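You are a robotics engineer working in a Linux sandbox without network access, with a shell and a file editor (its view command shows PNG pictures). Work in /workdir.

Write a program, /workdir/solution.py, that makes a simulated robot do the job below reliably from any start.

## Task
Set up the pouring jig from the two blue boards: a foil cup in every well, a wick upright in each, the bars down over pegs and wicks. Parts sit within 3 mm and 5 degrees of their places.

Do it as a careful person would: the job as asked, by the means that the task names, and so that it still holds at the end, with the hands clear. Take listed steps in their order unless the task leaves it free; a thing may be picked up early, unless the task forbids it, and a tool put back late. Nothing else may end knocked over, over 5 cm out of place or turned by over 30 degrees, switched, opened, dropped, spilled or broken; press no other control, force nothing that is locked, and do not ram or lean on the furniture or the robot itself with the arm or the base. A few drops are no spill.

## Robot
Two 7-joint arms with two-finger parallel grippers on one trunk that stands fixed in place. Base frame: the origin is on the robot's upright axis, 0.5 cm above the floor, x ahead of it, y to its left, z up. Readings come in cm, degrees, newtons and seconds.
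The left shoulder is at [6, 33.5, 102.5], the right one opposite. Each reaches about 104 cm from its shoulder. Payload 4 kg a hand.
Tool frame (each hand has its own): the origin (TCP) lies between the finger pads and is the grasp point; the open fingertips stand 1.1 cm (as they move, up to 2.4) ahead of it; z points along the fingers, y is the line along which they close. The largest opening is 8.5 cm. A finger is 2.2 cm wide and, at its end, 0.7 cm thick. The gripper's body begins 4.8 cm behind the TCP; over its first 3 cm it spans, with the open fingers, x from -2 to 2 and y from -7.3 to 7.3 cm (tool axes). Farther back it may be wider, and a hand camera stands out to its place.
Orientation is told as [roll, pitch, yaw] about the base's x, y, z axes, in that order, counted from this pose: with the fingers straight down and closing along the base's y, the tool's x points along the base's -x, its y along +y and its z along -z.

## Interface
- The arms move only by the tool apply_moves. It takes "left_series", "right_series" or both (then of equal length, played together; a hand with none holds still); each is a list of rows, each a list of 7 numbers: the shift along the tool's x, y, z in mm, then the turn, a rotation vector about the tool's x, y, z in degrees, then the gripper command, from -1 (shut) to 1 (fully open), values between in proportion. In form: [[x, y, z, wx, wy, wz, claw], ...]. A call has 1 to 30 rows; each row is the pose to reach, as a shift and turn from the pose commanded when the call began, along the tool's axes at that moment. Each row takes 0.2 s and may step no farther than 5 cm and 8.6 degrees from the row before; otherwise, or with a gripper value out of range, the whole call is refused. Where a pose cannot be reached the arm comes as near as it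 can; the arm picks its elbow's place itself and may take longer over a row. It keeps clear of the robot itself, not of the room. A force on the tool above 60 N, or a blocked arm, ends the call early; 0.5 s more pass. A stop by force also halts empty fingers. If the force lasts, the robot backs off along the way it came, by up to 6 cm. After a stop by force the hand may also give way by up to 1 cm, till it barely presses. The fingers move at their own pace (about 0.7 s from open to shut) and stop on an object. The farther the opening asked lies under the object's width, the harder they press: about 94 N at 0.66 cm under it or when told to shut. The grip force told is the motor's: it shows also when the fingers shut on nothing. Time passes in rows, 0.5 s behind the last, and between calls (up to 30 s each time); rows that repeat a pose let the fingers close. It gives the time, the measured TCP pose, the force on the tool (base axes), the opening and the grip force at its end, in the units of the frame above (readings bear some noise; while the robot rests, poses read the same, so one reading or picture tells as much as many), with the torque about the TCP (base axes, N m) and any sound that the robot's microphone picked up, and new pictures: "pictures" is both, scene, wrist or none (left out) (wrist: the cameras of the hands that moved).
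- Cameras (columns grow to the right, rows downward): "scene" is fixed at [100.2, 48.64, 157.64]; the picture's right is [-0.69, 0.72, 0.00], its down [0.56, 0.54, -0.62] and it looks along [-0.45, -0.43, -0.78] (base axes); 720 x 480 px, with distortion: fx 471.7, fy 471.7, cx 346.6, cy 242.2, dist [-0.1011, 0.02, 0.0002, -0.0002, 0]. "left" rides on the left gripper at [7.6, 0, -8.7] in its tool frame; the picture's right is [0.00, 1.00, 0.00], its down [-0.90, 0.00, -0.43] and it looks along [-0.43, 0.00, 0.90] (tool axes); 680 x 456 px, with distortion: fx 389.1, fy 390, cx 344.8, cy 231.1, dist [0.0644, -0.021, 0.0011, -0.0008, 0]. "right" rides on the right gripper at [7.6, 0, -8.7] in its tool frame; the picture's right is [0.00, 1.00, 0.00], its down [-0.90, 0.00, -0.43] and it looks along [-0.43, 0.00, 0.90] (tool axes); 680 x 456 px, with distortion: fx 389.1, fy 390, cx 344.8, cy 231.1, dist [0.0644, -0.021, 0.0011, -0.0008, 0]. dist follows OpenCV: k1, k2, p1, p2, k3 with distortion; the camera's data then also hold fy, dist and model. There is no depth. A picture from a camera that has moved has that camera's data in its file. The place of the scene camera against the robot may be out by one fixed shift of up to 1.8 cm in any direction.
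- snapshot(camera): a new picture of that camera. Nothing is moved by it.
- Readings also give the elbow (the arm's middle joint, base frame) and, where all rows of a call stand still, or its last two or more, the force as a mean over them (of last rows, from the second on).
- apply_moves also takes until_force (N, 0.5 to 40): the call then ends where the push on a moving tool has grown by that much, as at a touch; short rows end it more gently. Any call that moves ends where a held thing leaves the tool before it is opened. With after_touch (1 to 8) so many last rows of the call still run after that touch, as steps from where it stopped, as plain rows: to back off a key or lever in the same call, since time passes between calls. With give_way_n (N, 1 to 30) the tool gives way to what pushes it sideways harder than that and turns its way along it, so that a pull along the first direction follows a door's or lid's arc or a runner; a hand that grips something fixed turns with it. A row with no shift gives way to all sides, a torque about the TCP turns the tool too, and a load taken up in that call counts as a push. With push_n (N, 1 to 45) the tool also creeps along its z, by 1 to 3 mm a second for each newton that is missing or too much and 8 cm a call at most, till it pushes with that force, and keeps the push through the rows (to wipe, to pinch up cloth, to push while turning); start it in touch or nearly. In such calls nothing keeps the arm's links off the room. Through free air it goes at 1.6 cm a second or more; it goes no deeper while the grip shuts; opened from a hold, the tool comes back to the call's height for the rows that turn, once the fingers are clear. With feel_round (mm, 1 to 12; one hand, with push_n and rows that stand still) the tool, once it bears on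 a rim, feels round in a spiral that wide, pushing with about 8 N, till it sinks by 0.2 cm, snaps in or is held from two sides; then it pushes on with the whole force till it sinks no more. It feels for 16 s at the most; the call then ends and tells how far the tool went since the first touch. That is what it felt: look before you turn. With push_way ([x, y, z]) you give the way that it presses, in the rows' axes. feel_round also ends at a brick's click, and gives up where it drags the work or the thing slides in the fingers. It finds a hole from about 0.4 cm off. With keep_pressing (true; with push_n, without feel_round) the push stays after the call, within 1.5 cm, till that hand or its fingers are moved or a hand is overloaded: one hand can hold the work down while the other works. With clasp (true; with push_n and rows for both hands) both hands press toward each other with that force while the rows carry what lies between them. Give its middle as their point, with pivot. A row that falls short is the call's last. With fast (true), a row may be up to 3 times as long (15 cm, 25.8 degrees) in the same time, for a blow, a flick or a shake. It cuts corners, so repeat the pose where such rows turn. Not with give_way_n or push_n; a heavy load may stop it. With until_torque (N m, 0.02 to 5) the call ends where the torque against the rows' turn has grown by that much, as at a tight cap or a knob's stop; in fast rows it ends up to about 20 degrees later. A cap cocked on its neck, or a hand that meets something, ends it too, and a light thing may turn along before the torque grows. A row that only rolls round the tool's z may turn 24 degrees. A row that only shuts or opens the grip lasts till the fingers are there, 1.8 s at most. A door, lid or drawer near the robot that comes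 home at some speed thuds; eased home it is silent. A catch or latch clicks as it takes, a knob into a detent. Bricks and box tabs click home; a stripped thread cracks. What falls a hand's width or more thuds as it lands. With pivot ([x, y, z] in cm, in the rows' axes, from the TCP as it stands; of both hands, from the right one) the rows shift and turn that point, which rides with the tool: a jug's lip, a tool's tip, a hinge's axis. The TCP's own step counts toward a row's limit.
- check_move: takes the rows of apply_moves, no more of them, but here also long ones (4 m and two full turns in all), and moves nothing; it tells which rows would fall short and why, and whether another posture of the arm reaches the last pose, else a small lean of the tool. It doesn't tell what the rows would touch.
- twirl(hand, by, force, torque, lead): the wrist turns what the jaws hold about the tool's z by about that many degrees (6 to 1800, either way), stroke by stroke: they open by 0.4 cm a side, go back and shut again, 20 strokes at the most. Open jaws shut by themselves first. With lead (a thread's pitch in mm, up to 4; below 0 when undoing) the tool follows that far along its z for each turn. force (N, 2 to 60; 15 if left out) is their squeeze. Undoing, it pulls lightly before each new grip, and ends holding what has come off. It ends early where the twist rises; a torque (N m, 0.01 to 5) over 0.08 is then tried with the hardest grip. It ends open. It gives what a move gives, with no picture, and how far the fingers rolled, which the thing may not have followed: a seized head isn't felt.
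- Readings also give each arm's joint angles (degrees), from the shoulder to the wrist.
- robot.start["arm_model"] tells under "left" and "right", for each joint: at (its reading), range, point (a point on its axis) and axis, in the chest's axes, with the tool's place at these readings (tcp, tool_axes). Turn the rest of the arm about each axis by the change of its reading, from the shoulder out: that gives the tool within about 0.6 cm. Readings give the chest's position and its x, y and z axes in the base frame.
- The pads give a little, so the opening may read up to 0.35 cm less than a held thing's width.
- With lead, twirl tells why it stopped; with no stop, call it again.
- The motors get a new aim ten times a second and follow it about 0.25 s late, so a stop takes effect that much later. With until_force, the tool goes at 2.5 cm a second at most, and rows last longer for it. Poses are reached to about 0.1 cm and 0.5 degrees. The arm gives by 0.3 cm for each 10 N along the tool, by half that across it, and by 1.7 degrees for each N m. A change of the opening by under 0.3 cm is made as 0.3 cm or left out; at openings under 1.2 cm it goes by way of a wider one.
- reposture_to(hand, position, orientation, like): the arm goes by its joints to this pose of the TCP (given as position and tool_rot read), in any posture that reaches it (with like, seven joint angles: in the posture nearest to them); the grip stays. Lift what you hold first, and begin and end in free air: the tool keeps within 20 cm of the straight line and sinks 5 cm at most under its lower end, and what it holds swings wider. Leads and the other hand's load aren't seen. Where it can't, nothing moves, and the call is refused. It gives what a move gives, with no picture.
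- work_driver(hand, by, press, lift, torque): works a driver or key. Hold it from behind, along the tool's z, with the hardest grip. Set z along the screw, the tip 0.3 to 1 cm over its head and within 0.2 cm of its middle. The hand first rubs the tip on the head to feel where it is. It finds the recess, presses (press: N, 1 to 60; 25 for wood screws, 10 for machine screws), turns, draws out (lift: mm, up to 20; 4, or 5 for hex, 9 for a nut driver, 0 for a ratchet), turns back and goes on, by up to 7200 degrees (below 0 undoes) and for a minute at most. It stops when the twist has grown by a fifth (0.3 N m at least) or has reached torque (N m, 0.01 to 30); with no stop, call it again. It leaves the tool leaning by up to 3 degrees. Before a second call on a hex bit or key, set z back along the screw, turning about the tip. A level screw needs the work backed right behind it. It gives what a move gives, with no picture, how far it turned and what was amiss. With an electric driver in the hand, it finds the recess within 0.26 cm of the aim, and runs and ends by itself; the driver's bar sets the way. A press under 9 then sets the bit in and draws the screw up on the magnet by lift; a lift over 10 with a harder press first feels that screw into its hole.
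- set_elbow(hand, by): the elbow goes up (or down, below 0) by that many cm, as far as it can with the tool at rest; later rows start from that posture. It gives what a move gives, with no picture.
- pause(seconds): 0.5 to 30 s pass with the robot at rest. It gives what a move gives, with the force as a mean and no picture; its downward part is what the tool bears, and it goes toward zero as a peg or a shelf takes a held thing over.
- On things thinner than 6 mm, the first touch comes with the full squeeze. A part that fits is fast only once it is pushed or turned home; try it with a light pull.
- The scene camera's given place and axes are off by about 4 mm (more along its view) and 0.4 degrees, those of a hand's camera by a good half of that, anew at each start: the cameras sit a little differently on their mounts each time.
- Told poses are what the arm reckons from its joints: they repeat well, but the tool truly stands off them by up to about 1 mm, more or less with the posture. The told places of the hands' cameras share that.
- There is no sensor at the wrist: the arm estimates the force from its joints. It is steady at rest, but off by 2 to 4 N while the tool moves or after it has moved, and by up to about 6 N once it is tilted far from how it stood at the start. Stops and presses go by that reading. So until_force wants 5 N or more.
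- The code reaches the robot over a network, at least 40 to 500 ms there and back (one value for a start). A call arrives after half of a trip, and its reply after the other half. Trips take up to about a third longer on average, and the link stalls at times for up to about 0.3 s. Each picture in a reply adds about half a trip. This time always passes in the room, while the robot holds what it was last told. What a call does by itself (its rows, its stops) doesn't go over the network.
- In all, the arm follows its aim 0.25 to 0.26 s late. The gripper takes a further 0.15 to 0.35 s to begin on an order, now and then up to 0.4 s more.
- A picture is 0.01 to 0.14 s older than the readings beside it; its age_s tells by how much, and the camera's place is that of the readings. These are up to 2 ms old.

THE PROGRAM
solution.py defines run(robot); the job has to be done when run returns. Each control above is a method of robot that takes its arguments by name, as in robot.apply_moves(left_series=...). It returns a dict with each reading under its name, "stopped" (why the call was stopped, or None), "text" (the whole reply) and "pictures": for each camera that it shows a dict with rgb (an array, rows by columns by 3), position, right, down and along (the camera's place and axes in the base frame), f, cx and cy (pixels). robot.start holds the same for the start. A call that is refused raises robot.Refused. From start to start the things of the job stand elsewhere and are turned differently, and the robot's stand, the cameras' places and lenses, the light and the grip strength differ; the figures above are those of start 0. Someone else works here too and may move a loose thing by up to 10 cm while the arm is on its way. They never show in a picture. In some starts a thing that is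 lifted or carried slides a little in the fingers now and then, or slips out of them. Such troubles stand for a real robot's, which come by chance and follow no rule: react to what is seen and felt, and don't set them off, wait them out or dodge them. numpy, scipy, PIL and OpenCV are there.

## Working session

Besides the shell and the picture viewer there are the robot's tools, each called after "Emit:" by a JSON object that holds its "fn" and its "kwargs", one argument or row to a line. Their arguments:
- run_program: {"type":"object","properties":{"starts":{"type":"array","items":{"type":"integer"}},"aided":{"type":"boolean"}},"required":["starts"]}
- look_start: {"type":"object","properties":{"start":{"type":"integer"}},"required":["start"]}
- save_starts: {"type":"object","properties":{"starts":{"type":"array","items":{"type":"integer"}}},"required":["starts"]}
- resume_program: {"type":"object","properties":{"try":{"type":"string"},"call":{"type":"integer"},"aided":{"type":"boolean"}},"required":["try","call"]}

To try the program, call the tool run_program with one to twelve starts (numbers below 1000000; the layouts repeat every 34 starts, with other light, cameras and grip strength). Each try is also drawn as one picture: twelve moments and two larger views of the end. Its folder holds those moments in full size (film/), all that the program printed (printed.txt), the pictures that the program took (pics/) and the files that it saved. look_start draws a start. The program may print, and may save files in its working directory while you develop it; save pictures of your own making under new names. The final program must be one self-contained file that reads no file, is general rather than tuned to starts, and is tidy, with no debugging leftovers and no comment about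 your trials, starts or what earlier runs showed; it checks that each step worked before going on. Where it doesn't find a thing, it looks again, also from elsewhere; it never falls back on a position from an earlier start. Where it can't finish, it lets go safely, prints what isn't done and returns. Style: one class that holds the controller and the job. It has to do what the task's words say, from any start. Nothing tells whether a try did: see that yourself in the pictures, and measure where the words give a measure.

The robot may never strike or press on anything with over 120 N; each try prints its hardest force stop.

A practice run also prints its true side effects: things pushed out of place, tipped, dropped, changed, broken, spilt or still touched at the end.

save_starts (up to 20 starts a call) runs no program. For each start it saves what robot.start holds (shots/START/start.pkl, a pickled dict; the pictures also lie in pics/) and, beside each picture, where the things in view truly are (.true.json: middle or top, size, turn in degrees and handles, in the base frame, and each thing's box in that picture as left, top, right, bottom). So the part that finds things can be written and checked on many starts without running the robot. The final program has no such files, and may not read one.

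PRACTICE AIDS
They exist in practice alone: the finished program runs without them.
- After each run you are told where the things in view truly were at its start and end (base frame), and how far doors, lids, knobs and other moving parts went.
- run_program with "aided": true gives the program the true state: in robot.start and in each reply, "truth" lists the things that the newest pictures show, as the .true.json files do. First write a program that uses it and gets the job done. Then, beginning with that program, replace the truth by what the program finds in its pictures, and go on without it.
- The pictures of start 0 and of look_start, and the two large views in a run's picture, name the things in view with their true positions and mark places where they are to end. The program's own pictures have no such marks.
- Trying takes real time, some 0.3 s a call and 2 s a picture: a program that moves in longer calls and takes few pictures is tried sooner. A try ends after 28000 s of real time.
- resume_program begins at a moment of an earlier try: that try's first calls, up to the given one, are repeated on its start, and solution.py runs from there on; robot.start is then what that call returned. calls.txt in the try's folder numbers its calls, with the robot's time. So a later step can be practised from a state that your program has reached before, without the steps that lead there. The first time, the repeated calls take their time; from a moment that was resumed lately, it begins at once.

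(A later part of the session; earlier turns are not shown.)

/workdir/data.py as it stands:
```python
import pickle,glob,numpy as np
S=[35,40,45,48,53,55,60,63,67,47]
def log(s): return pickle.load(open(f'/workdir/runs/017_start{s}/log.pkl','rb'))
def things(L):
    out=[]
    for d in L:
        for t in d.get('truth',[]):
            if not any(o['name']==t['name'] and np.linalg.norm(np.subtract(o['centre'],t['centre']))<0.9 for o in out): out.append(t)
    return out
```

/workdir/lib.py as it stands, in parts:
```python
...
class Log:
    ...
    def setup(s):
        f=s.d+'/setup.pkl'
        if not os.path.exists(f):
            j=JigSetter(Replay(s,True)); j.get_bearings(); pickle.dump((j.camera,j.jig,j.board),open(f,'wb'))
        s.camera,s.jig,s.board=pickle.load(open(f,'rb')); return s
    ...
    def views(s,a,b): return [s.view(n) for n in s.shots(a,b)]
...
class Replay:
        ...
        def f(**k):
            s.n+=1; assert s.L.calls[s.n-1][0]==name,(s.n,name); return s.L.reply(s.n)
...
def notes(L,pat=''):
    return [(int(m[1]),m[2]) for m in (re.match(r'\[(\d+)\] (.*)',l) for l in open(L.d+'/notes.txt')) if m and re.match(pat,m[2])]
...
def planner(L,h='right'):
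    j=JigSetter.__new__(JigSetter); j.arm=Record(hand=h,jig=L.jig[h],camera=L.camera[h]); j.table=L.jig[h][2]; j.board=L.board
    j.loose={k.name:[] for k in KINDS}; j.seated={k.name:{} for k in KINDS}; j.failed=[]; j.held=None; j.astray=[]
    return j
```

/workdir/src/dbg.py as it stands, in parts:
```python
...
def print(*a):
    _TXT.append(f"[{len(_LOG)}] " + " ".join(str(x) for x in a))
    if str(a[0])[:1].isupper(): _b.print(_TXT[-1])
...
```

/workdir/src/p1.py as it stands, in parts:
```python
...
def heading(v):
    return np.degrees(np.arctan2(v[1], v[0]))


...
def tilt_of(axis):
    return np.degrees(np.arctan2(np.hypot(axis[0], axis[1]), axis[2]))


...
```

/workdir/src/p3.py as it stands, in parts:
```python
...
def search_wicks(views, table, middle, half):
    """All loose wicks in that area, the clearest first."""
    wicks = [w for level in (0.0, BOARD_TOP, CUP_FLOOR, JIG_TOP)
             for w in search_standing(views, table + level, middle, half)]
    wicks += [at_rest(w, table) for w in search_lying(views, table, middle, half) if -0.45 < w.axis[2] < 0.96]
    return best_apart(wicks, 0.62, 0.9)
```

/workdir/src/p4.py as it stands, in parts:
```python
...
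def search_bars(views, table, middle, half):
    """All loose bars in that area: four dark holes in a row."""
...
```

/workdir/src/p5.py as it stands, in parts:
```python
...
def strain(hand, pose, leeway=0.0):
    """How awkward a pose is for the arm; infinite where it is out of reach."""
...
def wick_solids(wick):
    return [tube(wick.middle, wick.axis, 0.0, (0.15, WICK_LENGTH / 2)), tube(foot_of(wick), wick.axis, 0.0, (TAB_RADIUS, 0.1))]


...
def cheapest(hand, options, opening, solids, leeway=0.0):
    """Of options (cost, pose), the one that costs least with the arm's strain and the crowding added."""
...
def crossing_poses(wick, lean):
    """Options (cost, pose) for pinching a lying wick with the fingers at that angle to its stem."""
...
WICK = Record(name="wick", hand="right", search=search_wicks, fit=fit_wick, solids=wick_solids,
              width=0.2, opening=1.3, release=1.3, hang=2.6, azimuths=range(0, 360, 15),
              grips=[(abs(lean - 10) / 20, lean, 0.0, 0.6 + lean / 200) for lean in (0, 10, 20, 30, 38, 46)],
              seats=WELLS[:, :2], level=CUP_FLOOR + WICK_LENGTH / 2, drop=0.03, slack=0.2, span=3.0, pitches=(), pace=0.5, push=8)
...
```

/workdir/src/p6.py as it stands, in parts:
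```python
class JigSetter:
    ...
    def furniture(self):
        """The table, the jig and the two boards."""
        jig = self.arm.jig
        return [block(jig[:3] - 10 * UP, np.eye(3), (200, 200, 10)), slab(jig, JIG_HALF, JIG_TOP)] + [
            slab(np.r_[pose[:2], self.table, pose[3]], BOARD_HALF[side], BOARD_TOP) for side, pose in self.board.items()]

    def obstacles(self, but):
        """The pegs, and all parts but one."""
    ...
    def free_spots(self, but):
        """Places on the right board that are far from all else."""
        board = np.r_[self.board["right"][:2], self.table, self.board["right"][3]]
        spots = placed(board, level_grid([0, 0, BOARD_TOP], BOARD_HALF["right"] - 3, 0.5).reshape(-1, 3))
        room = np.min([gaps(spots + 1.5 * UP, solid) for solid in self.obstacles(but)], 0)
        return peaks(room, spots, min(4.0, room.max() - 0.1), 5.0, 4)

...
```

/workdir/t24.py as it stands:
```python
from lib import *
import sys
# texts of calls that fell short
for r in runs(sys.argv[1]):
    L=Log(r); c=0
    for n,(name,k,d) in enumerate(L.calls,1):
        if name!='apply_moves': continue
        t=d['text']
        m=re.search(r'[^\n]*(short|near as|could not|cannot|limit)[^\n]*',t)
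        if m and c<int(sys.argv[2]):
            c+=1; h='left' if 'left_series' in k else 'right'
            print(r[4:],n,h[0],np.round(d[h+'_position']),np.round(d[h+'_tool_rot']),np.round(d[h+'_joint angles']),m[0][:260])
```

Emit:
{"fn": "run_program", "kwargs": {
  "starts": [68,70,71,73,76,77,135,82,101],
  "aided": true
}}

```text
start 68: the program ran to its end; ended at 1009 s after 635 calls; force stops 0; side effects: none; picture: runs/023_start68/film.png
truly, at the start (base frame, cm): pouring jig middle [70.5, 4.2, 78.2], turned -91.0 degrees; pleated foil cup middle [62.7, 37.6, 77.1], turned -91.0 degrees; pleated foil cup middle [59.2, 32.0, 76.9], turned -25.0 degrees; pleated foil cup middle [62.4, 24.0, 77.1], turned -45.0 degrees; pleated foil cup middle [69.3, 37.5, 77.1], turned -22.0 degrees; pleated foil cup middle [69.1, 30.7, 77.1], turned 1.0 degrees; pleated foil cup middle [71.1, 20.7, 77.1], turned -86.0 degrees; pleated foil cup middle [78.1, 36.8, 77.1], turned -74.0 degrees; pleated foil cup middle [78.3, 24.4, 77.1], turned -55.0 degrees; long straight wick middle [59.6, -12.1, 77.2], turned 73.0 degrees; long straight wick middle [78.1, -11.0, 77.2], turned 36.0 degrees; long straight wick middle [68.6, -18.7, 78.0], turned -17.0 degrees; long straight wick middle [77.2, -16.3, 78.0], turned -43.0 degrees; long straight wick middle [76.8, -22.3, 78.0], turned -129.0 degrees; long straight wick middle [58.6, -30.5, 77.2], turned 9.0 degrees; long straight wick middle [59.2, -22.5, 77.2], turned 153.0 degrees
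truly, at the end (base frame, cm): pouring jig middle [70.5, 4.1, 78.2], turned -91.0 degrees; pleated foil cup middle [72.9, -4.7, 77.7], turned -165.0 degrees; pleated foil cup middle [67.8, 1.2, 77.7], turned 85.0 degrees; pleated foil cup middle [73.1, 1.2, 77.7], turned -96.0 degrees; pleated foil cup middle [68.1, 12.9, 77.7], turned -43.0 degrees; pleated foil cup middle [67.8, -4.6, 77.7], turned -21.0 degrees; pleated foil cup middle [73.1, 6.9, 77.7], turned -96.0 degrees; pleated foil cup middle [73.3, 12.8, 77.7], turned -96.0 degrees; pleated foil cup middle [68.0, 7.0, 77.7], turned -76.0 degrees; long straight wick middle [67.7, -4.6, 78.8], turned 99.0 degrees; long straight wick middle [72.9, -4.6, 78.8], turned -12.0 degrees; wooden wick bar middle [70.6, 12.9, 78.9], turned -1.0 degrees; wooden wick bar middle [70.5, 7.0, 78.9], turned -1.0 degrees; wooden wick bar middle [70.4, 1.2, 78.9], turned -1.0 degrees; wooden wick bar middle [70.3, -4.5, 78.9], turned -1.0 degrees

start 70: the program ran to its end; ended at 1358 s after 783 calls; force stops 0; side effects: none; picture: runs/023_start70/film.png
truly, at the start (base frame, cm): pouring jig middle [58.4, 3.5, 78.5], turned -87.0 degrees; pleated foil cup middle [44.4, 37.4, 77.0], turned -131.0 degrees; pleated foil cup middle [48.7, 29.6, 77.3], turned -67.0 degrees; pleated foil cup middle [45.5, 18.9, 77.1], turned -132.0 degrees; pleated foil cup middle [54.7, 40.0, 77.2], turned -31.0 degrees; pleated foil cup middle [58.9, 32.8, 77.3], turned -2.0 degrees; pleated foil cup middle [55.2, 22.8, 77.3], turned 25.0 degrees; pleated foil cup middle [61.3, 40.9, 77.0], turned -19.0 degrees; pleated foil cup middle [65.7, 33.2, 77.1], turned 18.0 degrees; long straight wick middle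 [63.5, -40.1, 77.5], turned -24.0 degrees; long straight wick middle [49.2, -37.2, 77.5], turned 124.0 degrees; long straight wick middle [51.0, -23.5, 78.3], turned 62.0 degrees; long straight wick middle [57.1, -23.5, 78.3], turned 40.0 degrees; long straight wick middle [60.7, -17.7, 78.3], turned 9.0 degrees; long straight wick middle [48.1, -23.8, 77.5], turned -7.0 degrees; long straight wick middle [67.0, -39.9, 77.5], turned 123.0 degrees
truly, at the end (base frame, cm): pouring jig middle [58.2, 3.5, 78.5], turned -87.0 degrees; pleated foil cup middle [61.0, 0.9, 77.9], turned 70.0 degrees; pleated foil cup middle [55.8, 0.5, 77.9], turned -2.0 degrees; pleated foil cup middle [55.1, 12.1, 77.9], turned 43.0 degrees; pleated foil cup middle [56.1, -5.3, 77.9], turned -101.0 degrees; pleated foil cup middle [60.7, 6.5, 77.9], turned -79.0 degrees; pleated foil cup middle [55.6, 6.3, 77.9], turned -28.0 degrees; pleated foil cup middle [61.3, -5.0, 77.9], turned -96.0 degrees; pleated foil cup middle [60.4, 12.4, 77.9], turned -31.0 degrees; wooden wick bar middle [57.8, 12.2, 79.2], turned 3.0 degrees; wooden wick bar middle [58.3, 0.6, 79.2], turned 3.0 degrees; wooden wick bar middle [58.0, 6.4, 79.2], turned 3.0 degrees; wooden wick bar middle [58.6, -5.2, 79.2], turned 3.0 degrees; charger cable middle [68.0, 60.0, 76.0]; phone charger middle [67.0, 44.5, 76.8], turned -138.0 degrees
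[90] Unwind left [-0.  0. -0.] [-44.  34. -57.  73.  28. -13.  -4.]
[99] Unwind left [-0. -0. -0.] [ 33.  31.  59.  76. -19. -13.  -3.]
[108] Unwind left [-0. -0. -0.] [-6. 24.  1. 75. -1. 69.  1.]
[155] Unwind left [ 0.  0. -0.] [ 41.  23.   5.  76.   8.  64. -32.]
[201] Looking again: the fingers found no cup.
[256] Unwind left [ 0. -0. -0.] [-31.  33. -54.  73.  27.  -8.  -7.]
[265] Unwind left [ 0. -0.  0.] [ 40.  29.  52.  76. -24. -10.   8.]
[274] Unwind left [ 0. -0.  0.] [ 3. 24. -2. 74.  0. 67.  0.]
[367] Unwind left [ 0.  0. -0.] [-14.  31. -49.  74.  35. -13. -18.]
[376] Unwind left [ 0. -0. -0.] [ 56.  29.  53.  76. -22. -12.   4.]
[385] Unwind left [ 0. -0.  0.] [18. 24. -3. 75.  1. 66.  0.]
[406] Unwind left [-0. -0.  0.] [ 10.  24. -17.  74. -15.  61.  -0.]
[446] Unwind right [ 0. -0.  0.] [ -0.  24. -13.  74. -14.  53.   4.]
[576] Unwind right [-0.  0.  0.] [ 48.  29.  52.  76. -23. -10.   6.]
[585] Unwind right [ 0. -0. -0.] [-23.  33. -56.  73.  22.  -8.  -0.]
[594] Unwind right [ 0. -0.  0.] [12. 23. -1. 75.  0. 66.  1.]
[615] Unwind right [0. 0. 0.] [ 29.  28.  50.  76. -29. -10.  13.]
[624] Unwind right [ 0. -0. -0.] [-41.  34. -57.  73.  20.  -8.   2.]
[633] Unwind right [ 0.  0. -0.] [-5. 24.  0. 75. -0. 66.  1.]

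start 71: the program ran to its end; ended at 1257 s after 874 calls; force stops 0; side effects: none; picture: runs/023_start71/film.png
truly, at the start (base frame, cm): pouring jig middle [63.4, 16.6, 78.9], turned -86.0 degrees; pleated foil cup middle [50.3, 51.6, 77.8], turned 21.0 degrees; pleated foil cup middle [53.9, 43.6, 77.8], turned -60.0 degrees; pleated foil cup middle [57.9, 35.0, 77.8], turned -148.0 degrees; pleated foil cup middle [59.6, 51.1, 77.8], turned -14.0 degrees; pleated foil cup middle [60.4, 44.4, 77.8], turned 9.0 degrees; pleated foil cup middle [68.5, 35.9, 77.8], turned 106.0 degrees; pleated foil cup middle [66.6, 48.6, 77.8], turned 55.0 degrees; pleated foil cup middle [67.4, 41.8, 77.8], turned 78.0 degrees; long straight wick middle [72.0, -6.1, 78.7], turned 99.0 degrees; long straight wick middle [58.0, -2.1, 78.7], turned 132.0 degrees; long straight wick middle [73.2, -2.4, 77.9], turned -141.0 degrees; long straight wick middle [61.8, 1.0, 77.9], turned -102.0 degrees; long straight wick middle [54.0, -8.1, 77.9], turned -14.0 degrees; long straight wick middle [54.1, -13.4, 77.9], turned -63.0 degrees; long straight wick middle [67.7, -7.5, 78.7], turned 176.0 degrees
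truly, at the end (base frame, cm): pouring jig middle [63.4, 16.6, 78.9], turned -86.0 degrees; pleated foil cup middle [65.7, 19.6, 78.4], turned -98.0 degrees; pleated foil cup middle [60.6, 19.4, 78.4], turned -35.0 degrees; pleated foil cup middle [66.2, 13.9, 78.4], turned -114.0 degrees; pleated foil cup middle [61.5, 7.8, 78.4], turned -81.0 degrees; pleated foil cup middle [61.1, 13.5, 78.4], turned 26.0 degrees; pleated foil cup middle [60.1, 25.1, 78.4], turned 131.0 degrees; pleated foil cup middle [66.6, 8.2, 78.4], turned 29.0 degrees; pleated foil cup middle [65.4, 25.5, 78.4], turned 52.0 degrees; long straight wick middle [60.6, 19.3, 79.5], turned 164.0 degrees; long straight wick middle [61.4, 7.7, 79.5], turned -132.0 degrees; long straight wick middle [65.4, 25.6, 79.5], turned 111.0 degrees; wooden wick bar middle [63.6, 13.8, 79.6], turned 4.0 degrees; wooden wick bar middle [63.2, 19.6, 79.6], turned 4.0 degrees; wooden wick bar middle [62.8, 25.3, 79.6], turned 4.0 degrees; wooden wick bar middle [64.1, 8.0, 79.6], turned 4.0 degrees
[93] Looking again: the cup is not in the fingers as it was taken.
[143] Looking again: the cup is not in the fingers as it was taken.
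[160] Unwind left [ 0.  0. -0.] [-30.  24.  -8.  74.  -8.  59.   3.]
[231] Unwind left [-0.  0.  0.] [-23.  24.   1.  74.  -1.  65.   2.]
[243] Unwind left [ 0. -0. -0.] [10. 24. -4. 75. -6. 63. 25.]
[256] Unwind left [ 0.  0. -0.] [-30.  25. -12.  74. -14.  53.   4.]
[330] Looking again: the cup is not in the fingers as it was taken.
[381] Unwind left [-0. -0.  0.] [-1. 24. 13. 75. 13. 53. -3.]
[448] Unwind left [0. 0. 0.] [-40.  24.   1.  74.  -0.  77.   1.]
[612] Looking again: the wick is not in the fingers.
[668] Looking again: the wick is not in the fingers.

start 73: the program ran to its end; ended at 1237 s after 757 calls; force stops 0; side effects: none; picture: runs/023_start73/film.png
truly, at the start (base frame, cm): pouring jig middle [57.1, 13.8, 77.9], turned -95.0 degrees; pleated foil cup middle [53.3, 49.2, 76.8], turned -86.0 degrees; pleated foil cup middle [53.8, 42.5, 76.8], turned -63.0 degrees; pleated foil cup middle [54.2, 35.7, 76.8], turned -40.0 degrees; pleated foil cup middle [59.9, 49.7, 76.8], turned -17.0 degrees; pleated foil cup middle [62.4, 43.6, 76.8], turned 116.0 degrees; pleated foil cup middle [63.5, 36.3, 76.8], turned -179.0 degrees; pleated foil cup middle [70.9, 47.0, 76.4], turned -106.0 degrees; pleated foil cup middle [69.4, 39.5, 76.8], turned 97.0 degrees; long straight wick middle [54.4, -22.5, 76.9], turned -91.0 degrees; long straight wick middle [72.4, -1.7, 76.9], turned 10.0 degrees; long straight wick middle [59.0, -30.2, 76.9], turned 15.0 degrees; long straight wick middle [53.5, -3.5, 76.9], turned 171.0 degrees; long straight wick middle [69.1, -10.1, 77.7], turned 135.0 degrees; long straight wick middle [57.4, -12.3, 77.7], turned 172.0 degrees; long straight wick middle [66.9, -5.6, 77.7], turned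 -116.0 degrees
truly, at the end (base frame, cm): pouring jig middle [57.1, 13.8, 77.9], turned -95.0 degrees; pleated foil cup middle [59.5, 10.7, 77.4], turned -90.0 degrees; pleated foil cup middle [58.9, 4.8, 77.4], turned -129.0 degrees; pleated foil cup middle [53.9, 5.5, 77.4], turned -86.0 degrees; pleated foil cup middle [60.0, 16.5, 77.4], turned -121.0 degrees; pleated foil cup middle [54.8, 16.9, 77.4], turned 82.0 degrees; pleated foil cup middle [54.2, 11.2, 77.4], turned -14.0 degrees; pleated foil cup middle [55.2, 22.8, 77.4], turned -131.0 degrees; pleated foil cup middle [60.4, 22.2, 77.4], turned 33.0 degrees; long straight wick middle [60.0, 16.5, 78.5], turned -177.0 degrees; wooden wick bar middle [56.9, 11.0, 78.6], turned -5.0 degrees; wooden wick bar middle [57.9, 22.5, 78.6], turned -5.0 degrees; wooden wick bar middle [57.4, 16.7, 78.6], turned -5.0 degrees; wooden wick bar middle [56.5, 5.1, 78.6], turned -5.0 degrees; blue cup board middle [60.4, 42.9, 75.6], turned -86.0 degrees
[78] Unwind left [ 0.  0. -0.] [-10.  24.   2.  75.  -1.  66.   2.]
[111] Unwind left [0. 0. 0.] [-30.  25. -12.  74. -14.  54.   4.]
[118] Unwind left [ 0.  0. -0.] [-18.  24.   2.  74.  -1.  64.   2.]
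[225] Looking again: the fingers found no cup.
[282] Unwind left [ 0. -0.  0.] [10. 24. 16. 75. 12. 52. -2.]
[533] Unwind right [ 0. -0.  0.] [ 3. 24. -0. 74. -0. 65.  1.]
[599] Unwind right [0. 0. 0.] [13. 24.  2. 75. -1. 64.  2.]
[624] Unwind right [-0. -0.  0.] [55. 23.  8. 76. 20. 61. -2.]
[644] Unwind right [-0. -0. -0.] [ 1. 24. -9. 75. -7. 56.  2.]
[701] Unwind right [ 0.  0. -0.] [  5.  24. -13.  74. -13.  53.   3.]
[756] Unwind right [-0. -0.  0.] [-40.  24.   1.  74.  -1.  77.   1.]

start 76: the program ran to its end; ended at 1112 s after 687 calls; force stops 0; side effects: none; picture: runs/023_start76/film.png
truly, at the start (base frame, cm): pouring jig middle [63.1, 6.5, 78.9], turned -90.0 degrees; pleated foil cup middle [57.3, 39.6, 77.7], turned 95.0 degrees; pleated foil cup middle [51.2, 42.8, 77.5], turned 169.0 degrees; pleated foil cup middle [51.5, 21.8, 77.6], turned -159.0 degrees; pleated foil cup middle [65.2, 41.5, 77.7], turned 90.0 degrees; pleated foil cup middle [55.5, 32.4, 77.7], turned 45.0 degrees; pleated foil cup middle [60.6, 25.3, 77.7], turned 25.0 degrees; pleated foil cup middle [67.3, 35.4, 77.7], turned 48.0 degrees; pleated foil cup middle [71.2, 27.3, 77.4], turned -92.0 degrees; long straight wick middle [66.5, -15.6, 78.7], turned 163.0 degrees; long straight wick middle [51.7, -17.1, 77.9], turned -71.0 degrees; long straight wick middle [62.1, -11.1, 78.7], turned -90.0 degrees; long straight wick middle [52.0, -9.1, 77.9], turned -93.0 degrees; long straight wick middle [68.5, -19.0, 78.7], turned -10.0 degrees; long straight wick middle [56.7, -14.7, 78.7], turned 36.0 degrees; long straight wick middle [52.1, -33.1, 77.9], turned -88.0 degrees
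truly, at the end (base frame, cm): pouring jig middle [63.2, 6.5, 78.9], turned -91.0 degrees; pleated foil cup middle [65.8, 3.5, 78.3], turned 5.0 degrees; pleated foil cup middle [60.6, 3.5, 78.3], turned 79.0 degrees; pleated foil cup middle [60.6, 9.5, 78.3], turned -126.0 degrees; pleated foil cup middle [66.0, 15.0, 78.3], turned 76.0 degrees; pleated foil cup middle [60.5, -2.3, 78.3], turned 94.0 degrees; pleated foil cup middle [65.9, 9.2, 78.3], turned 44.0 degrees; pleated foil cup middle [65.7, -2.3, 78.3], turned -14.0 degrees; pleated foil cup middle [60.6, 15.1, 78.3], turned -113.0 degrees; long straight wick middle [65.6, -2.2, 79.5], turned -88.0 degrees; long straight wick middle [60.4, -2.2, 79.5], turned -82.0 degrees; wooden wick bar middle [63.2, 15.2, 79.6], turned -1.0 degrees; wooden wick bar middle [63.2, 3.6, 79.6], turned -1.0 degrees; wooden wick bar middle [63.2, 9.3, 79.6], turned -1.0 degrees; wooden wick bar middle [63.0, -2.2, 79.6], turned -1.0 degrees; charger cable middle [74.3, 62.9, 76.4]
[125] Unwind left [ 0.  0. -0.] [ 1. 24.  1. 75. -1. 64.  2.]
[151] Unwind left [ 0.  0. -0.] [ 36.  23.   5.  75.   6.  64. -23.]
[261] Unwind left [0. 0. 0.] [24. 23. 10. 75. 15. 52. -4.]
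[469] Unwind right [0. 0. 0.] [  5.  24. -16.  74. -12.  53.   3.]
[602] Unwind right [-0.  0. -0.] [15. 24. 13. 75. 13. 52. -2.]
[656] Unwind right [0. 0. 0.] [ -9.  24. -11.  74. -14.  53.   4.]

start 77: the program ran to its end; ended at 1334 s after 755 calls; force stops 0; side effects: none; picture: runs/023_start77/film.png
truly, at the start (base frame, cm): pouring jig middle [58.3, 1.5, 79.2], turned -85.0 degrees; pleated foil cup middle [43.1, 35.3, 77.8], turned -55.0 degrees; pleated foil cup middle [62.4, 19.3, 78.1], turned -89.0 degrees; pleated foil cup middle [49.1, 20.4, 78.1], turned -36.0 degrees; pleated foil cup middle [53.7, 34.8, 78.1], turned -13.0 degrees; pleated foil cup middle [46.2, 27.2, 78.1], turned -103.0 degrees; pleated foil cup middle [56.4, 18.4, 78.1], turned -142.0 degrees; pleated foil cup middle [60.8, 32.4, 78.1], turned 56.0 degrees; pleated foil cup middle [59.9, 26.1, 78.1], turned 13.0 degrees; long straight wick middle [48.3, -15.8, 78.2], turned -165.0 degrees; long straight wick middle [49.1, -20.4, 78.2], turned 54.0 degrees; long straight wick middle [57.1, -24.7, 79.0], turned -168.0 degrees; long straight wick middle [68.5, -23.1, 78.2], turned 110.0 degrees; long straight wick middle [51.3, -25.3, 79.0], turned -30.0 degrees; long straight wick middle [54.3, -23.3, 79.0], turned 85.0 degrees; long straight wick middle [54.2, -19.6, 79.0], turned 47.0 degrees
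truly, at the end (base frame, cm): pouring jig middle [58.3, 1.5, 79.2], turned -85.0 degrees; pleated foil cup middle [56.5, -7.5, 78.7], turned 170.0 degrees; pleated foil cup middle [55.6, 4.1, 78.7], turned -123.0 degrees; pleated foil cup middle [60.2, 10.3, 78.7], turned -13.0 degrees; pleated foil cup middle [54.9, 9.9, 78.7], turned -60.0 degrees; pleated foil cup middle [60.7, 4.5, 78.7], turned 180.0 degrees; pleated foil cup middle [56.0, -1.7, 78.7], turned 177.0 degrees; pleated foil cup middle [61.1, -1.3, 78.7], turned -20.0 degrees; pleated foil cup middle [61.6, -7.0, 78.7], turned 28.0 degrees; long straight wick middle [56.5, -7.5, 79.8], turned -164.0 degrees; long straight wick middle [61.2, -1.2, 79.8], turned -150.0 degrees; long straight wick middle [61.6, -6.9, 79.8], turned 117.0 degrees; long straight wick middle [55.0, 10.0, 79.8], turned 57.0 degrees; long straight wick middle [55.5, 4.2, 79.8], turned 173.0 degrees; wooden wick bar middle [58.1, 4.4, 79.9], turned 5.0 degrees; wooden wick bar middle [58.6, -1.4, 79.9], turned 5.0 degrees
[92] Unwind left [0. 0. 0.] [16. 23.  0. 75. -0. 66.  1.]
[127] Looking again: the fingers found no cup.
[189] Unwind left [-0.  0. -0.] [-41.  34. -58.  73.  27. -13.  -3.]
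[198] Unwind left [0. 0. 0.] [ 36.  31.  58.  76. -19. -13.  -2.]
[207] Unwind left [0. 0. 0.] [-5. 24. -2. 75.  0. 69.  1.]
[219] Unwind left [0. 0. 0.] [ 44.  23.   8.  75.   8.  65. -34.]
[232] Unwind left [ 0. -0. -0.] [-26.  32. -53.  73.  29. -11.  -9.]
[241] Unwind left [ 0. -0.  0.] [ 45.  29.  52.  76. -28. -12.  11.]
[250] Unwind left [-0. -0.  0.] [ 7. 24. -2. 75.  1. 67.  0.]
[372] Unwind left [ 0. -0.  0.] [-2. 24.  0. 74. -0. 64.  1.]
[437] Unwind right [-0.  0. -0.] [ 6. 24.  2. 75. -2. 56.  2.]
[460] Unwind right [-0.  0. -0.] [ -3.  24. -14.  75. -13.  53.   4.]
[589] Unwind right [0. 0. 0.] [  4.  24. -12.  74. -15.  53.   5.]

start 135: the program ran to its end; ended at 1899 s after 1151 calls; force stops 0; side effects: none; picture: runs/023_start135/film.png
truly, at the start (base frame, cm): pouring jig middle [68.8, -2.8, 78.4], turned -91.0 degrees; pleated foil cup middle [61.4, 29.9, 77.2], turned -94.0 degrees; pleated foil cup middle [58.4, 23.6, 77.2], turned -140.0 degrees; pleated foil cup middle [60.4, 16.3, 77.2], turned -48.0 degrees; pleated foil cup middle [68.0, 29.4, 77.2], turned -25.0 degrees; pleated foil cup middle [67.5, 22.6, 77.2], turned -2.0 degrees; pleated foil cup middle [67.0, 15.8, 77.2], turned 21.0 degrees; pleated foil cup middle [78.2, 26.4, 77.0], turned 31.0 degrees; pleated foil cup middle [74.7, 16.6, 77.2], turned 79.0 degrees; long straight wick middle [56.8, -39.1, 77.4], turned -146.0 degrees; long straight wick middle [62.4, -22.1, 78.2], turned -16.0 degrees; long straight wick middle [58.7, -28.6, 78.2], turned -153.0 degrees; long straight wick middle [57.4, -46.6, 77.4], turned -114.0 degrees; long straight wick middle [56.8, -22.7, 77.4], turned -118.0 degrees; long straight wick middle [66.1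, -17.3, 76.0], turned 24.0 degrees; long straight wick middle [74.9, -17.4, 76.0], turned -155.0 degrees
truly, at the end (base frame, cm): pouring jig middle [68.8, -2.8, 78.4], turned -91.0 degrees; pleated foil cup middle [71.6, 5.8, 77.8], turned -167.0 degrees; pleated foil cup middle [71.6, 0.0, 77.8], turned 149.0 degrees; pleated foil cup middle [66.1, -11.5, 77.8], turned -80.0 degrees; pleated foil cup middle [66.1, -5.7, 77.8], turned -57.0 degrees; pleated foil cup middle [71.3, -11.5, 77.8], turned -46.0 degrees; pleated foil cup middle [71.4, -5.8, 77.8], turned -11.0 degrees; pleated foil cup middle [66.3, 6.0, 77.8], turned 19.0 degrees; pleated foil cup middle [66.3, 0.1, 77.8], turned 57.0 degrees; long straight wick middle [71.3, -5.7, 79.0], turned -120.0 degrees; long straight wick middle [71.6, 5.8, 79.0], turned 7.0 degrees; long straight wick middle [71.5, 0.1, 79.0], turned -124.0 degrees; long straight wick middle [66.2, 0.2, 79.0], turned -74.0 degrees; long straight wick middle [66.3, 6.0, 79.0], turned -103.0 degrees; long straight wick middle [71.2, -11.5, 79.0], turned 154.0 degrees; long straight wick middle [64.0, -26.0, 76.8], turned 96.0 degrees
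[103] Looking again: the fingers found no cup.
[720] Unwind left [-0. -0. -0.] [ 65.  25.  32.  76.  28.  50. 121.]
[730] Unwind left [  9. -12. -21.] [ 61.  81.  31.   2.  12.  82. 108.]
[734] Looking again: the left hand did not get where it was sent.
[747] Unwind left [0. 0. 0.] [ 13.  24. -15.  74. -16.  61.   0.]
[765] Unwind left [-0.  0.  0.] [ 56.  23.  14.  76. -10.  44.   7.]
[791] Unwind left [ 24.  -9. -18.] [ 63.  81.  67.   2. -20.  85. -75.]
[795] Looking again: the left hand did not get where it was sent.
[831] Looking again: a wick is not where it was seen.
[861] Looking again: a wick is not where it was seen.
[901] Unwind left [  6. -24. -21.] [ 41.  76.  13.   2. -26.  88.  26.]
[905] Looking again: the left hand did not get where it was sent.
[946] Unwind left [-0. -0.  0.] [ 60.  24.  22.  76.  32.  49. 110.]
[956] Unwind left [ 10. -16. -18.] [60. 80. 29.  2. 12. 84. 98.]
[960] Looking again: the left hand did not get where it was sent.
[973] Unwind left [ 0. -0.  0.] [ 13.  24. -14.  75. -16.  61.   0.]
[1002] Looking again: a wick is not where it was seen.
[1043] Unwind left [  5. -25. -21.] [ 41.  76.  10.   1. -23.  88.  25.]
[1047] Looking again: the left hand did not get where it was sent.
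[1083] Looking again: a wick is not where it was seen.
[1119] Unwind left [-0. -0.  0.] [ 56.  23.  16.  76.  36.  50. 108.]
[1131] Unwind left [ 10. -17. -18.] [60. 80. 36.  2.  5. 84. 98.]
[1135] Looking again: the left hand did not get where it was sent.
[1145] Not done: 1 of the 8 wicks are not in place.
[1145] Not done: 4 of the 4 bars are not in place.

start 82: the program ran to its end; ended at 50 s after 28 calls; force stops 0; side effects: none; picture: runs/023_start82/film.png
truly, at the start (base frame, cm): pouring jig middle [61.9, 1.0, 79.3], turned -93.0 degrees; pleated foil cup middle [50.2, 34.7, 77.7], turned 73.0 degrees; pleated foil cup middle [68.7, 37.6, 78.0], turned -11.0 degrees; pleated foil cup middle [52.4, 17.4, 78.0], turned 176.0 degrees; pleated foil cup middle [60.0, 38.4, 77.9], turned -150.0 degrees; pleated foil cup middle [56.6, 28.5, 78.1], turned 92.0 degrees; pleated foil cup middle [60.8, 20.7, 78.1], turned 22.0 degrees; pleated foil cup middle [67.9, 30.6, 78.1], turned 45.0 degrees; pleated foil cup middle [70.9, 23.3, 78.0], turned -58.0 degrees; long straight wick middle [66.5, -20.5, 79.1], turned -36.0 degrees; long straight wick middle [63.0, -44.8, 76.9], turned -159.0 degrees; long straight wick middle [54.6, -14.0, 78.3], turned 12.0 degrees; long straight wick middle [47.9, -24.9, 76.9], turned 110.0 degrees; long straight wick middle [59.1, -13.5, 76.9], turned 171.0 degrees; long straight wick middle [63.7, -24.1, 79.1], turned -8.0 degrees; long straight wick middle [63.4, -15.8, 79.1], turned 178.0 degrees
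truly, at the end (base frame, cm): pouring jig middle [65.5, 2.8, 79.3], turned -91.0 degrees; pleated foil cup middle [50.2, 34.7, 77.7], turned 73.0 degrees; pleated foil cup middle [68.7, 37.6, 78.0], turned -11.0 degrees; pleated foil cup middle [52.4, 17.4, 78.0], turned 176.0 degrees; pleated foil cup middle [60.0, 38.4, 77.9], turned -150.0 degrees; pleated foil cup middle [56.6, 28.5, 78.1], turned 92.0 degrees; pleated foil cup middle [60.8, 20.7, 78.1], turned 22.0 degrees; pleated foil cup middle [67.9, 30.6, 78.1], turned 45.0 degrees; pleated foil cup middle [70.9, 23.3, 78.0], turned -58.0 degrees; long straight wick middle [66.5, -20.5, 79.1], turned -36.0 degrees; long straight wick middle [63.0, -44.8, 76.9], turned -159.0 degrees; long straight wick middle [54.6, -14.0, 78.3], turned 12.0 degrees; long straight wick middle [47.9, -24.9, 76.9], turned 110.0 degrees; long straight wick middle [59.1, -13.5, 76.9], turned 171.0 degrees; long straight wick middle [63.7, -24.1, 79.1], turned -8.0 degrees; long straight wick middle [63.4, -15.8, 79.1], turned 178.0 degrees
[25] Giving up: the pictures of the jig do not agree.
[28] Not done: 8 of the 8 cups are not in place.
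[28] Not done: 8 of the 8 wicks are not in place.
[28] Not done: 4 of the 4 bars are not in place.

start 101: the program ran to its end; ended at 1946 s after 1196 calls; force stops 0; side effects: none; picture: runs/023_start101/film.png
truly, at the start (base frame, cm): pouring jig middle [68.8, -2.8, 78.4], turned -91.0 degrees; pleated foil cup middle [61.4, 29.9, 77.2], turned -94.0 degrees; pleated foil cup middle [58.4, 23.6, 77.2], turned -140.0 degrees; pleated foil cup middle [60.4, 16.3, 77.2], turned -48.0 degrees; pleated foil cup middle [68.0, 29.4, 77.2], turned -25.0 degrees; pleated foil cup middle [67.5, 22.6, 77.2], turned -2.0 degrees; pleated foil cup middle [67.0, 15.8, 77.2], turned 21.0 degrees; pleated foil cup middle [78.2, 26.4, 77.0], turned 31.0 degrees; pleated foil cup middle [74.7, 16.6, 77.2], turned 79.0 degrees; long straight wick middle [56.8, -39.1, 77.4], turned -146.0 degrees; long straight wick middle [62.4, -22.1, 78.2], turned -16.0 degrees; long straight wick middle [58.7, -28.6, 78.2], turned -153.0 degrees; long straight wick middle [57.4, -46.6, 77.4], turned -114.0 degrees; long straight wick middle [56.8, -22.7, 77.4], turned -118.0 degrees; long straight wick middle [66.0, -17.2, 76.0], turned 23.0 degrees; long straight wick middle [74.8, -17.3, 76.0], turned -154.0 degrees
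truly, at the end (base frame, cm): pouring jig middle [68.8, -2.8, 78.4], turned -91.0 degrees; pleated foil cup middle [71.6, 5.8, 77.8], turned -166.0 degrees; pleated foil cup middle [66.1, -11.5, 77.8], turned 169.0 degrees; pleated foil cup middle [71.4, -5.8, 77.8], turned -101.0 degrees; pleated foil cup middle [71.2, -11.6, 77.8], turned -76.0 degrees; pleated foil cup middle [71.5, 0.0, 77.8], turned -46.0 degrees; pleated foil cup middle [66.2, -5.7, 77.8], turned -1.0 degrees; pleated foil cup middle [66.4, 5.9, 77.8], turned 18.0 degrees; pleated foil cup middle [66.3, 0.2, 77.8], turned 56.0 degrees; long straight wick middle [71.3, -5.8, 79.0], turned -148.0 degrees; long straight wick middle [71.5, 0.1, 79.0], turned 10.0 degrees; long straight wick middle [71.6, 5.9, 79.0], turned -125.0 degrees; long straight wick middle [71.1, -11.6, 79.0], turned -72.0 degrees; long straight wick middle [66.4, 6.0, 79.0], turned -103.0 degrees; long straight wick middle [66.3, 0.2, 79.0], turned 170.0 degrees; long straight wick middle [61.5, -23.3, 76.8], turned -78.0 degrees
[610] Unwind right [0. 0. 0.] [13. 24. 13. 75. 13. 52. -1.]
[662] Unwind right [-0. -0.  0.] [23. 23. -2. 75. -0. 71.  4.]
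[774] Unwind left [  4. -21. -21.] [ 44.  75.  59.   2. -66.  94.  39.]
[778] Looking again: the left hand did not get where it was sent.
[819] Unwind left [-0.  0.  0.] [ 66.  25.  33.  76.  30.  55. 115.]
[829] Unwind left [  2. -14. -22.] [ 61.  80.  36.   2.   7.  91. 100.]
[833] Looking again: the left hand did not get where it was sent.
[846] Unwind left [-0.  0.  0.] [ 12.  24. -15.  75. -16.  61.  -0.]
[884] Unwind left [  1. -26. -23.] [ 45.  75.  16.   2. -19.  92.  18.]
[888] Looking again: the left hand did not get where it was sent.
[924] Looking again: a wick is not where it was seen.
[954] Looking again: a wick is not where it was seen.
[989] Unwind left [ 0. -0. -0.] [ 65.  24.  31.  76.  30.  53. 116.]
[1001] Unwind left [ 10.  -7. -22.] [ 60.  80.  27.   2.  14.  90. 102.]
[1005] Looking again: the left hand did not get where it was sent.
[1018] Unwind left [ 0. -0. -0.] [ 12.  24. -15.  74. -16.  61.   0.]
[1056] Unwind left [ -2. -25. -26.] [ 46.  75.  19.   2. -20.  92.   8.]
[1060] Looking again: the left hand did not get where it was sent.
[1101] Unwind left [-0. -0.  0.] [ 64.  24.  30.  76.  29.  51. 120.]
[1111] Unwind left [  7.  -9. -22.] [ 60.  79.  30.   2.   9.  89. 104.]
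[1115] Looking again: the left hand did not get where it was sent.
[1128] Unwind left [ 0. -0.  0.] [ 13.  24. -14.  75. -16.  61.   1.]
[1156] Looking again: a wick is not where it was seen.
[1186] Looking again: a wick is not where it was seen.
[1190] Not done: 1 of the 8 wicks are not in place.
[1190] Not done: 4 of the 4 bars are not in place.
```

```bash
cd /workdir && for s in 135 101; do echo == $s; awk -F'[][]' '$2>420 && $2<870' runs/023_start$s/notes.txt | grep "righting\|survey\|Looking" | cut -c1-190 | head -16; done; python3 t24.py 023 2 | cut -c1-60,140-260 | head -16
```

```text
== 135
[531] righting 7.1 [(26, 74), (63, -68)]
[571] righting 9.3 [(12, -2), (11, -131)]
[589] righting 5.1 [(56, 51), (22, -5)]
[628] righting 7.8 [(12, -102), (12, 5)]
[646] righting 7.3 [(12, 4), (11, 4)]
[664] righting 7.2 [(11, -6), (11, -1)]
[709] survey wick [([64.3, -26.3, 76.8], 98, 0.96), ([81.9, -12.2, 77.6], 101, 0.78)]
[715] righting 5.0 [(48, -127), (40, -11)]
[734] Looking again: the left hand did not get where it was sent.
[775] survey wick [([64.3, -26.2, 76.8], 98, 0.96), ([82.7, -10.8, 76.0], 98, 0.66)]
[781] righting 6.5 [(56, 55), (32, 128)]
[795] Looking again: the left hand did not get where it was sent.
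[825] survey wick [([64.2, -26.1, 76.8], 98, 0.93), ([82.1, -11.1, 76.6], 113, 0.75), ([81.8, -12.2, 77.9], 98, 0.64)]
[831] Looking again: a wick is not where it was seen.
[855] survey wick [([64.2, -26.1, 76.8], 98, 0.98), ([81.9, -12.2, 77.6], 101, 0.75), ([83.3, -12.0, 77.3], 75, 0.65)]
[861] Looking again: a wick is not where it was seen.
== 101
[440] righting 7.0 [(26, 73), (63, -70)]
[482] righting 8.0 [(11, -101), (11, 5)]
[500] righting 7.3 [(12, 6), (11, -5)]
[518] righting 7.3 [(12, -5), (11, -5)]
[557] righting 7.1 [(11, -10), (11, 0)]
[575] righting 7.2 [(11, 1), (11, 1)]
[593] righting 7.3 [(11, 7), (11, -4)]
[616] righting 9.3 [(11, -3), (11, -132)]
[634] righting 5.5 [(56, 44), (23, 28)]
[677] righting 7.3 [(11, -5), (12, -5)]
[695] righting 7.3 [(12, -5), (11, 5)]
[713] righting 7.3 [(11, 5), (12, 5)]
[758] survey wick [([61.4, -22.2, 76.8], 99, 0.98), ([81.8, -12.1, 77.6], 93, 0.63)]
[764] righting 4.6 [(56, 61), (33, -134)]
[778] Looking again: the left hand did not get where it was sent.
[808] survey wick [([61.3, -22.3, 76.8], 99, 1.0), ([82.8, -12.1, 77.5], 98, 0.74)]
start101 771 l [ 60. -22.  87.] [-0. 12. 98.] [ 44.  77.  56: row 18 (row 18: joint 4 at its end (1 is at the shoulder); short by 0.2 cm and 3.0 degrees)
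start101 773 l [ 60. -22.  90.] [-1. 12. 98.] [ 44.  75.  59: row 2 (row 2: joint 4 at its end (1 is at the shoulder); short by 2.5 cm and 0.0 degrees)
start135 716 l [ 62. -24.  87.] [ -0.  15. 119.] [ 45.  78. can: row 4 (row 4: joint 4 at its end (1 is at the shoulder); short by 0.4 cm and 6.0 degrees)
start135 718 l [ 62. -24.  89.] [ -0.  15. 119.] [ 45.  76. can: row 2 (row 2: joint 4 at its end (1 is at the shoulder); short by 2.5 cm and 0.0 degrees)
start70 87 l [50. 13. 88.] [  5.  52. 158.] [-11.  41. -45. row 6 (row 6: joint 4 at its end (1 is at the shoulder); short by 1.1 cm and 2.0 degrees)
start70 91 l [ 56.  38. 115.] [155.  79. -35.] [-74.  47. -6n: row 10 (row 10: joint 4 at its end (1 is at the shoulder); short by 0.5 cm and 0.0 degrees)
start71 3 l [ 47.  32. 107.] [ -0.   7. -53.] [142. -57.  70: row 8 (row 8: joint 6, 7 at its end (1 is at the shoulder); short by 0.5 cm and 5.0 degrees)
start73 3 l [ 48.  30. 108.] [ 0.  6. 45.] [  44.   52.  109 can: row 7 (row 7: joint 6, 7 at its end (1 is at the shoulder); short by 0.5 cm and 4.0 degrees)
start77 186 l [49. 14. 89.] [  5.  51. 158.] [-11.  36. -40. row 6 (row 6: joint 4 at its end (1 is at the shoulder); short by 1.7 cm and 3.0 degrees)
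start77 190 l [ 55.  36. 116.] [155.  79. -39.] [-77.  58. -an: row 10 (row 10: joint 4 at its end (1 is at the shoulder); short by 1.0 cm and 0.0 degrees)
```

```bash
cd /workdir && cat > t28.py <<'E'
from lib import *
for r,ns in (('023_start135',(628,646,664)),('023_start101',(482,500,557,677))):
  L=Log(r).setup(); j=planner(L); tb=j.table
  n0=notes(L,'survey wick')[0][0]
  j.loose['bar']=search_bars(L.views(n0-12,n0),tb,L.board['right'],(24,24))
  for n in ns:
    V=L.views(n-5,n); t=[t for m,t in notes(L,'approach wick') if m>n][0]; P=np.array(t.split('[')[1].split(']')[0].split(),float)
    w=search_wicks(V,tb,P,(3,3))[0]; solids=j.furniture()+j.obstacles(w); o=[]
    for lean in np.r_[np.arange(20, 150, 7.5), -np.arange(20, 150, 7.5)]:
        op=crossing_poses(w,lean); tl=tilt_of(-op[0][1][1][:,2])
        if tl>62: continue
        c,take=cheapest('right',op,WICK.opening,solids+wick_solids(w)[1:])
        if take is not None and abs(lean)<85: o.append('%d/%d:%.1f(%.1f)'%(lean,tl,c,strain('right',take)))
    print(n,w.middle,round(heading(w.axis)),*o)
  print(j.free_spots(w))
E
python3 t28.py
```

```text
628 [ 74.98 -17.44  76.1 ] 91 -72/26:8.2(0.6)
646 [ 61.51 -22.18  76.9 ] -164 -42/56:5.9(3.8) -50/48:5.6(3.3) -57/41:5.2(2.6) -65/33:4.9(1.8) -72/26:4.3(0.9) -80/18:4.2(0.2)
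664 [ 61.62 -22.48  76.9 ] -174 -42/56:5.9(3.8) -50/48:5.5(3.3) -57/41:5.2(2.6) -65/33:4.9(1.8) -72/26:4.3(0.9) -80/18:4.2(0.2)
[array([ 61.56, -22.16,  76.52]), array([ 67.06, -22.3 ,  76.52]), array([ 72.56, -22.45,  76.52]), array([ 63.95, -26.72,  76.52])]
482 [ 74.73 -17.45  75.95] 92 72/25:9.0(0.4) -65/33:6.7(0.7) -72/25:8.2(0.5)
500 [ 61.13 -22.17  76.75] -163 -42/56:5.9(3.8) -50/48:5.6(3.3) -57/41:5.2(2.6) -65/33:4.9(1.8) -72/26:4.3(1.0) -80/18:4.2(0.3)
557 [ 64.06 -26.64  76.75] 177 -42/56:6.8(3.7) -50/48:5.4(3.1) -57/41:5.0(2.4) -65/33:4.7(1.7) -72/26:4.2(0.8) -80/18:4.1(0.1)
677 [ 63.99 -26.44  76.75] -177 -42/56:7.5(3.6) -50/48:5.5(3.2) -57/41:5.1(2.5) -65/33:4.8(1.7) -72/26:4.2(0.8) -80/18:4.1(0.1)
[array([ 61.26, -22.16,  76.37]), array([ 66.76, -22.3 ,  76.37]), array([ 72.26, -22.45,  76.37]), array([ 63.65, -26.72,  76.37])]
```

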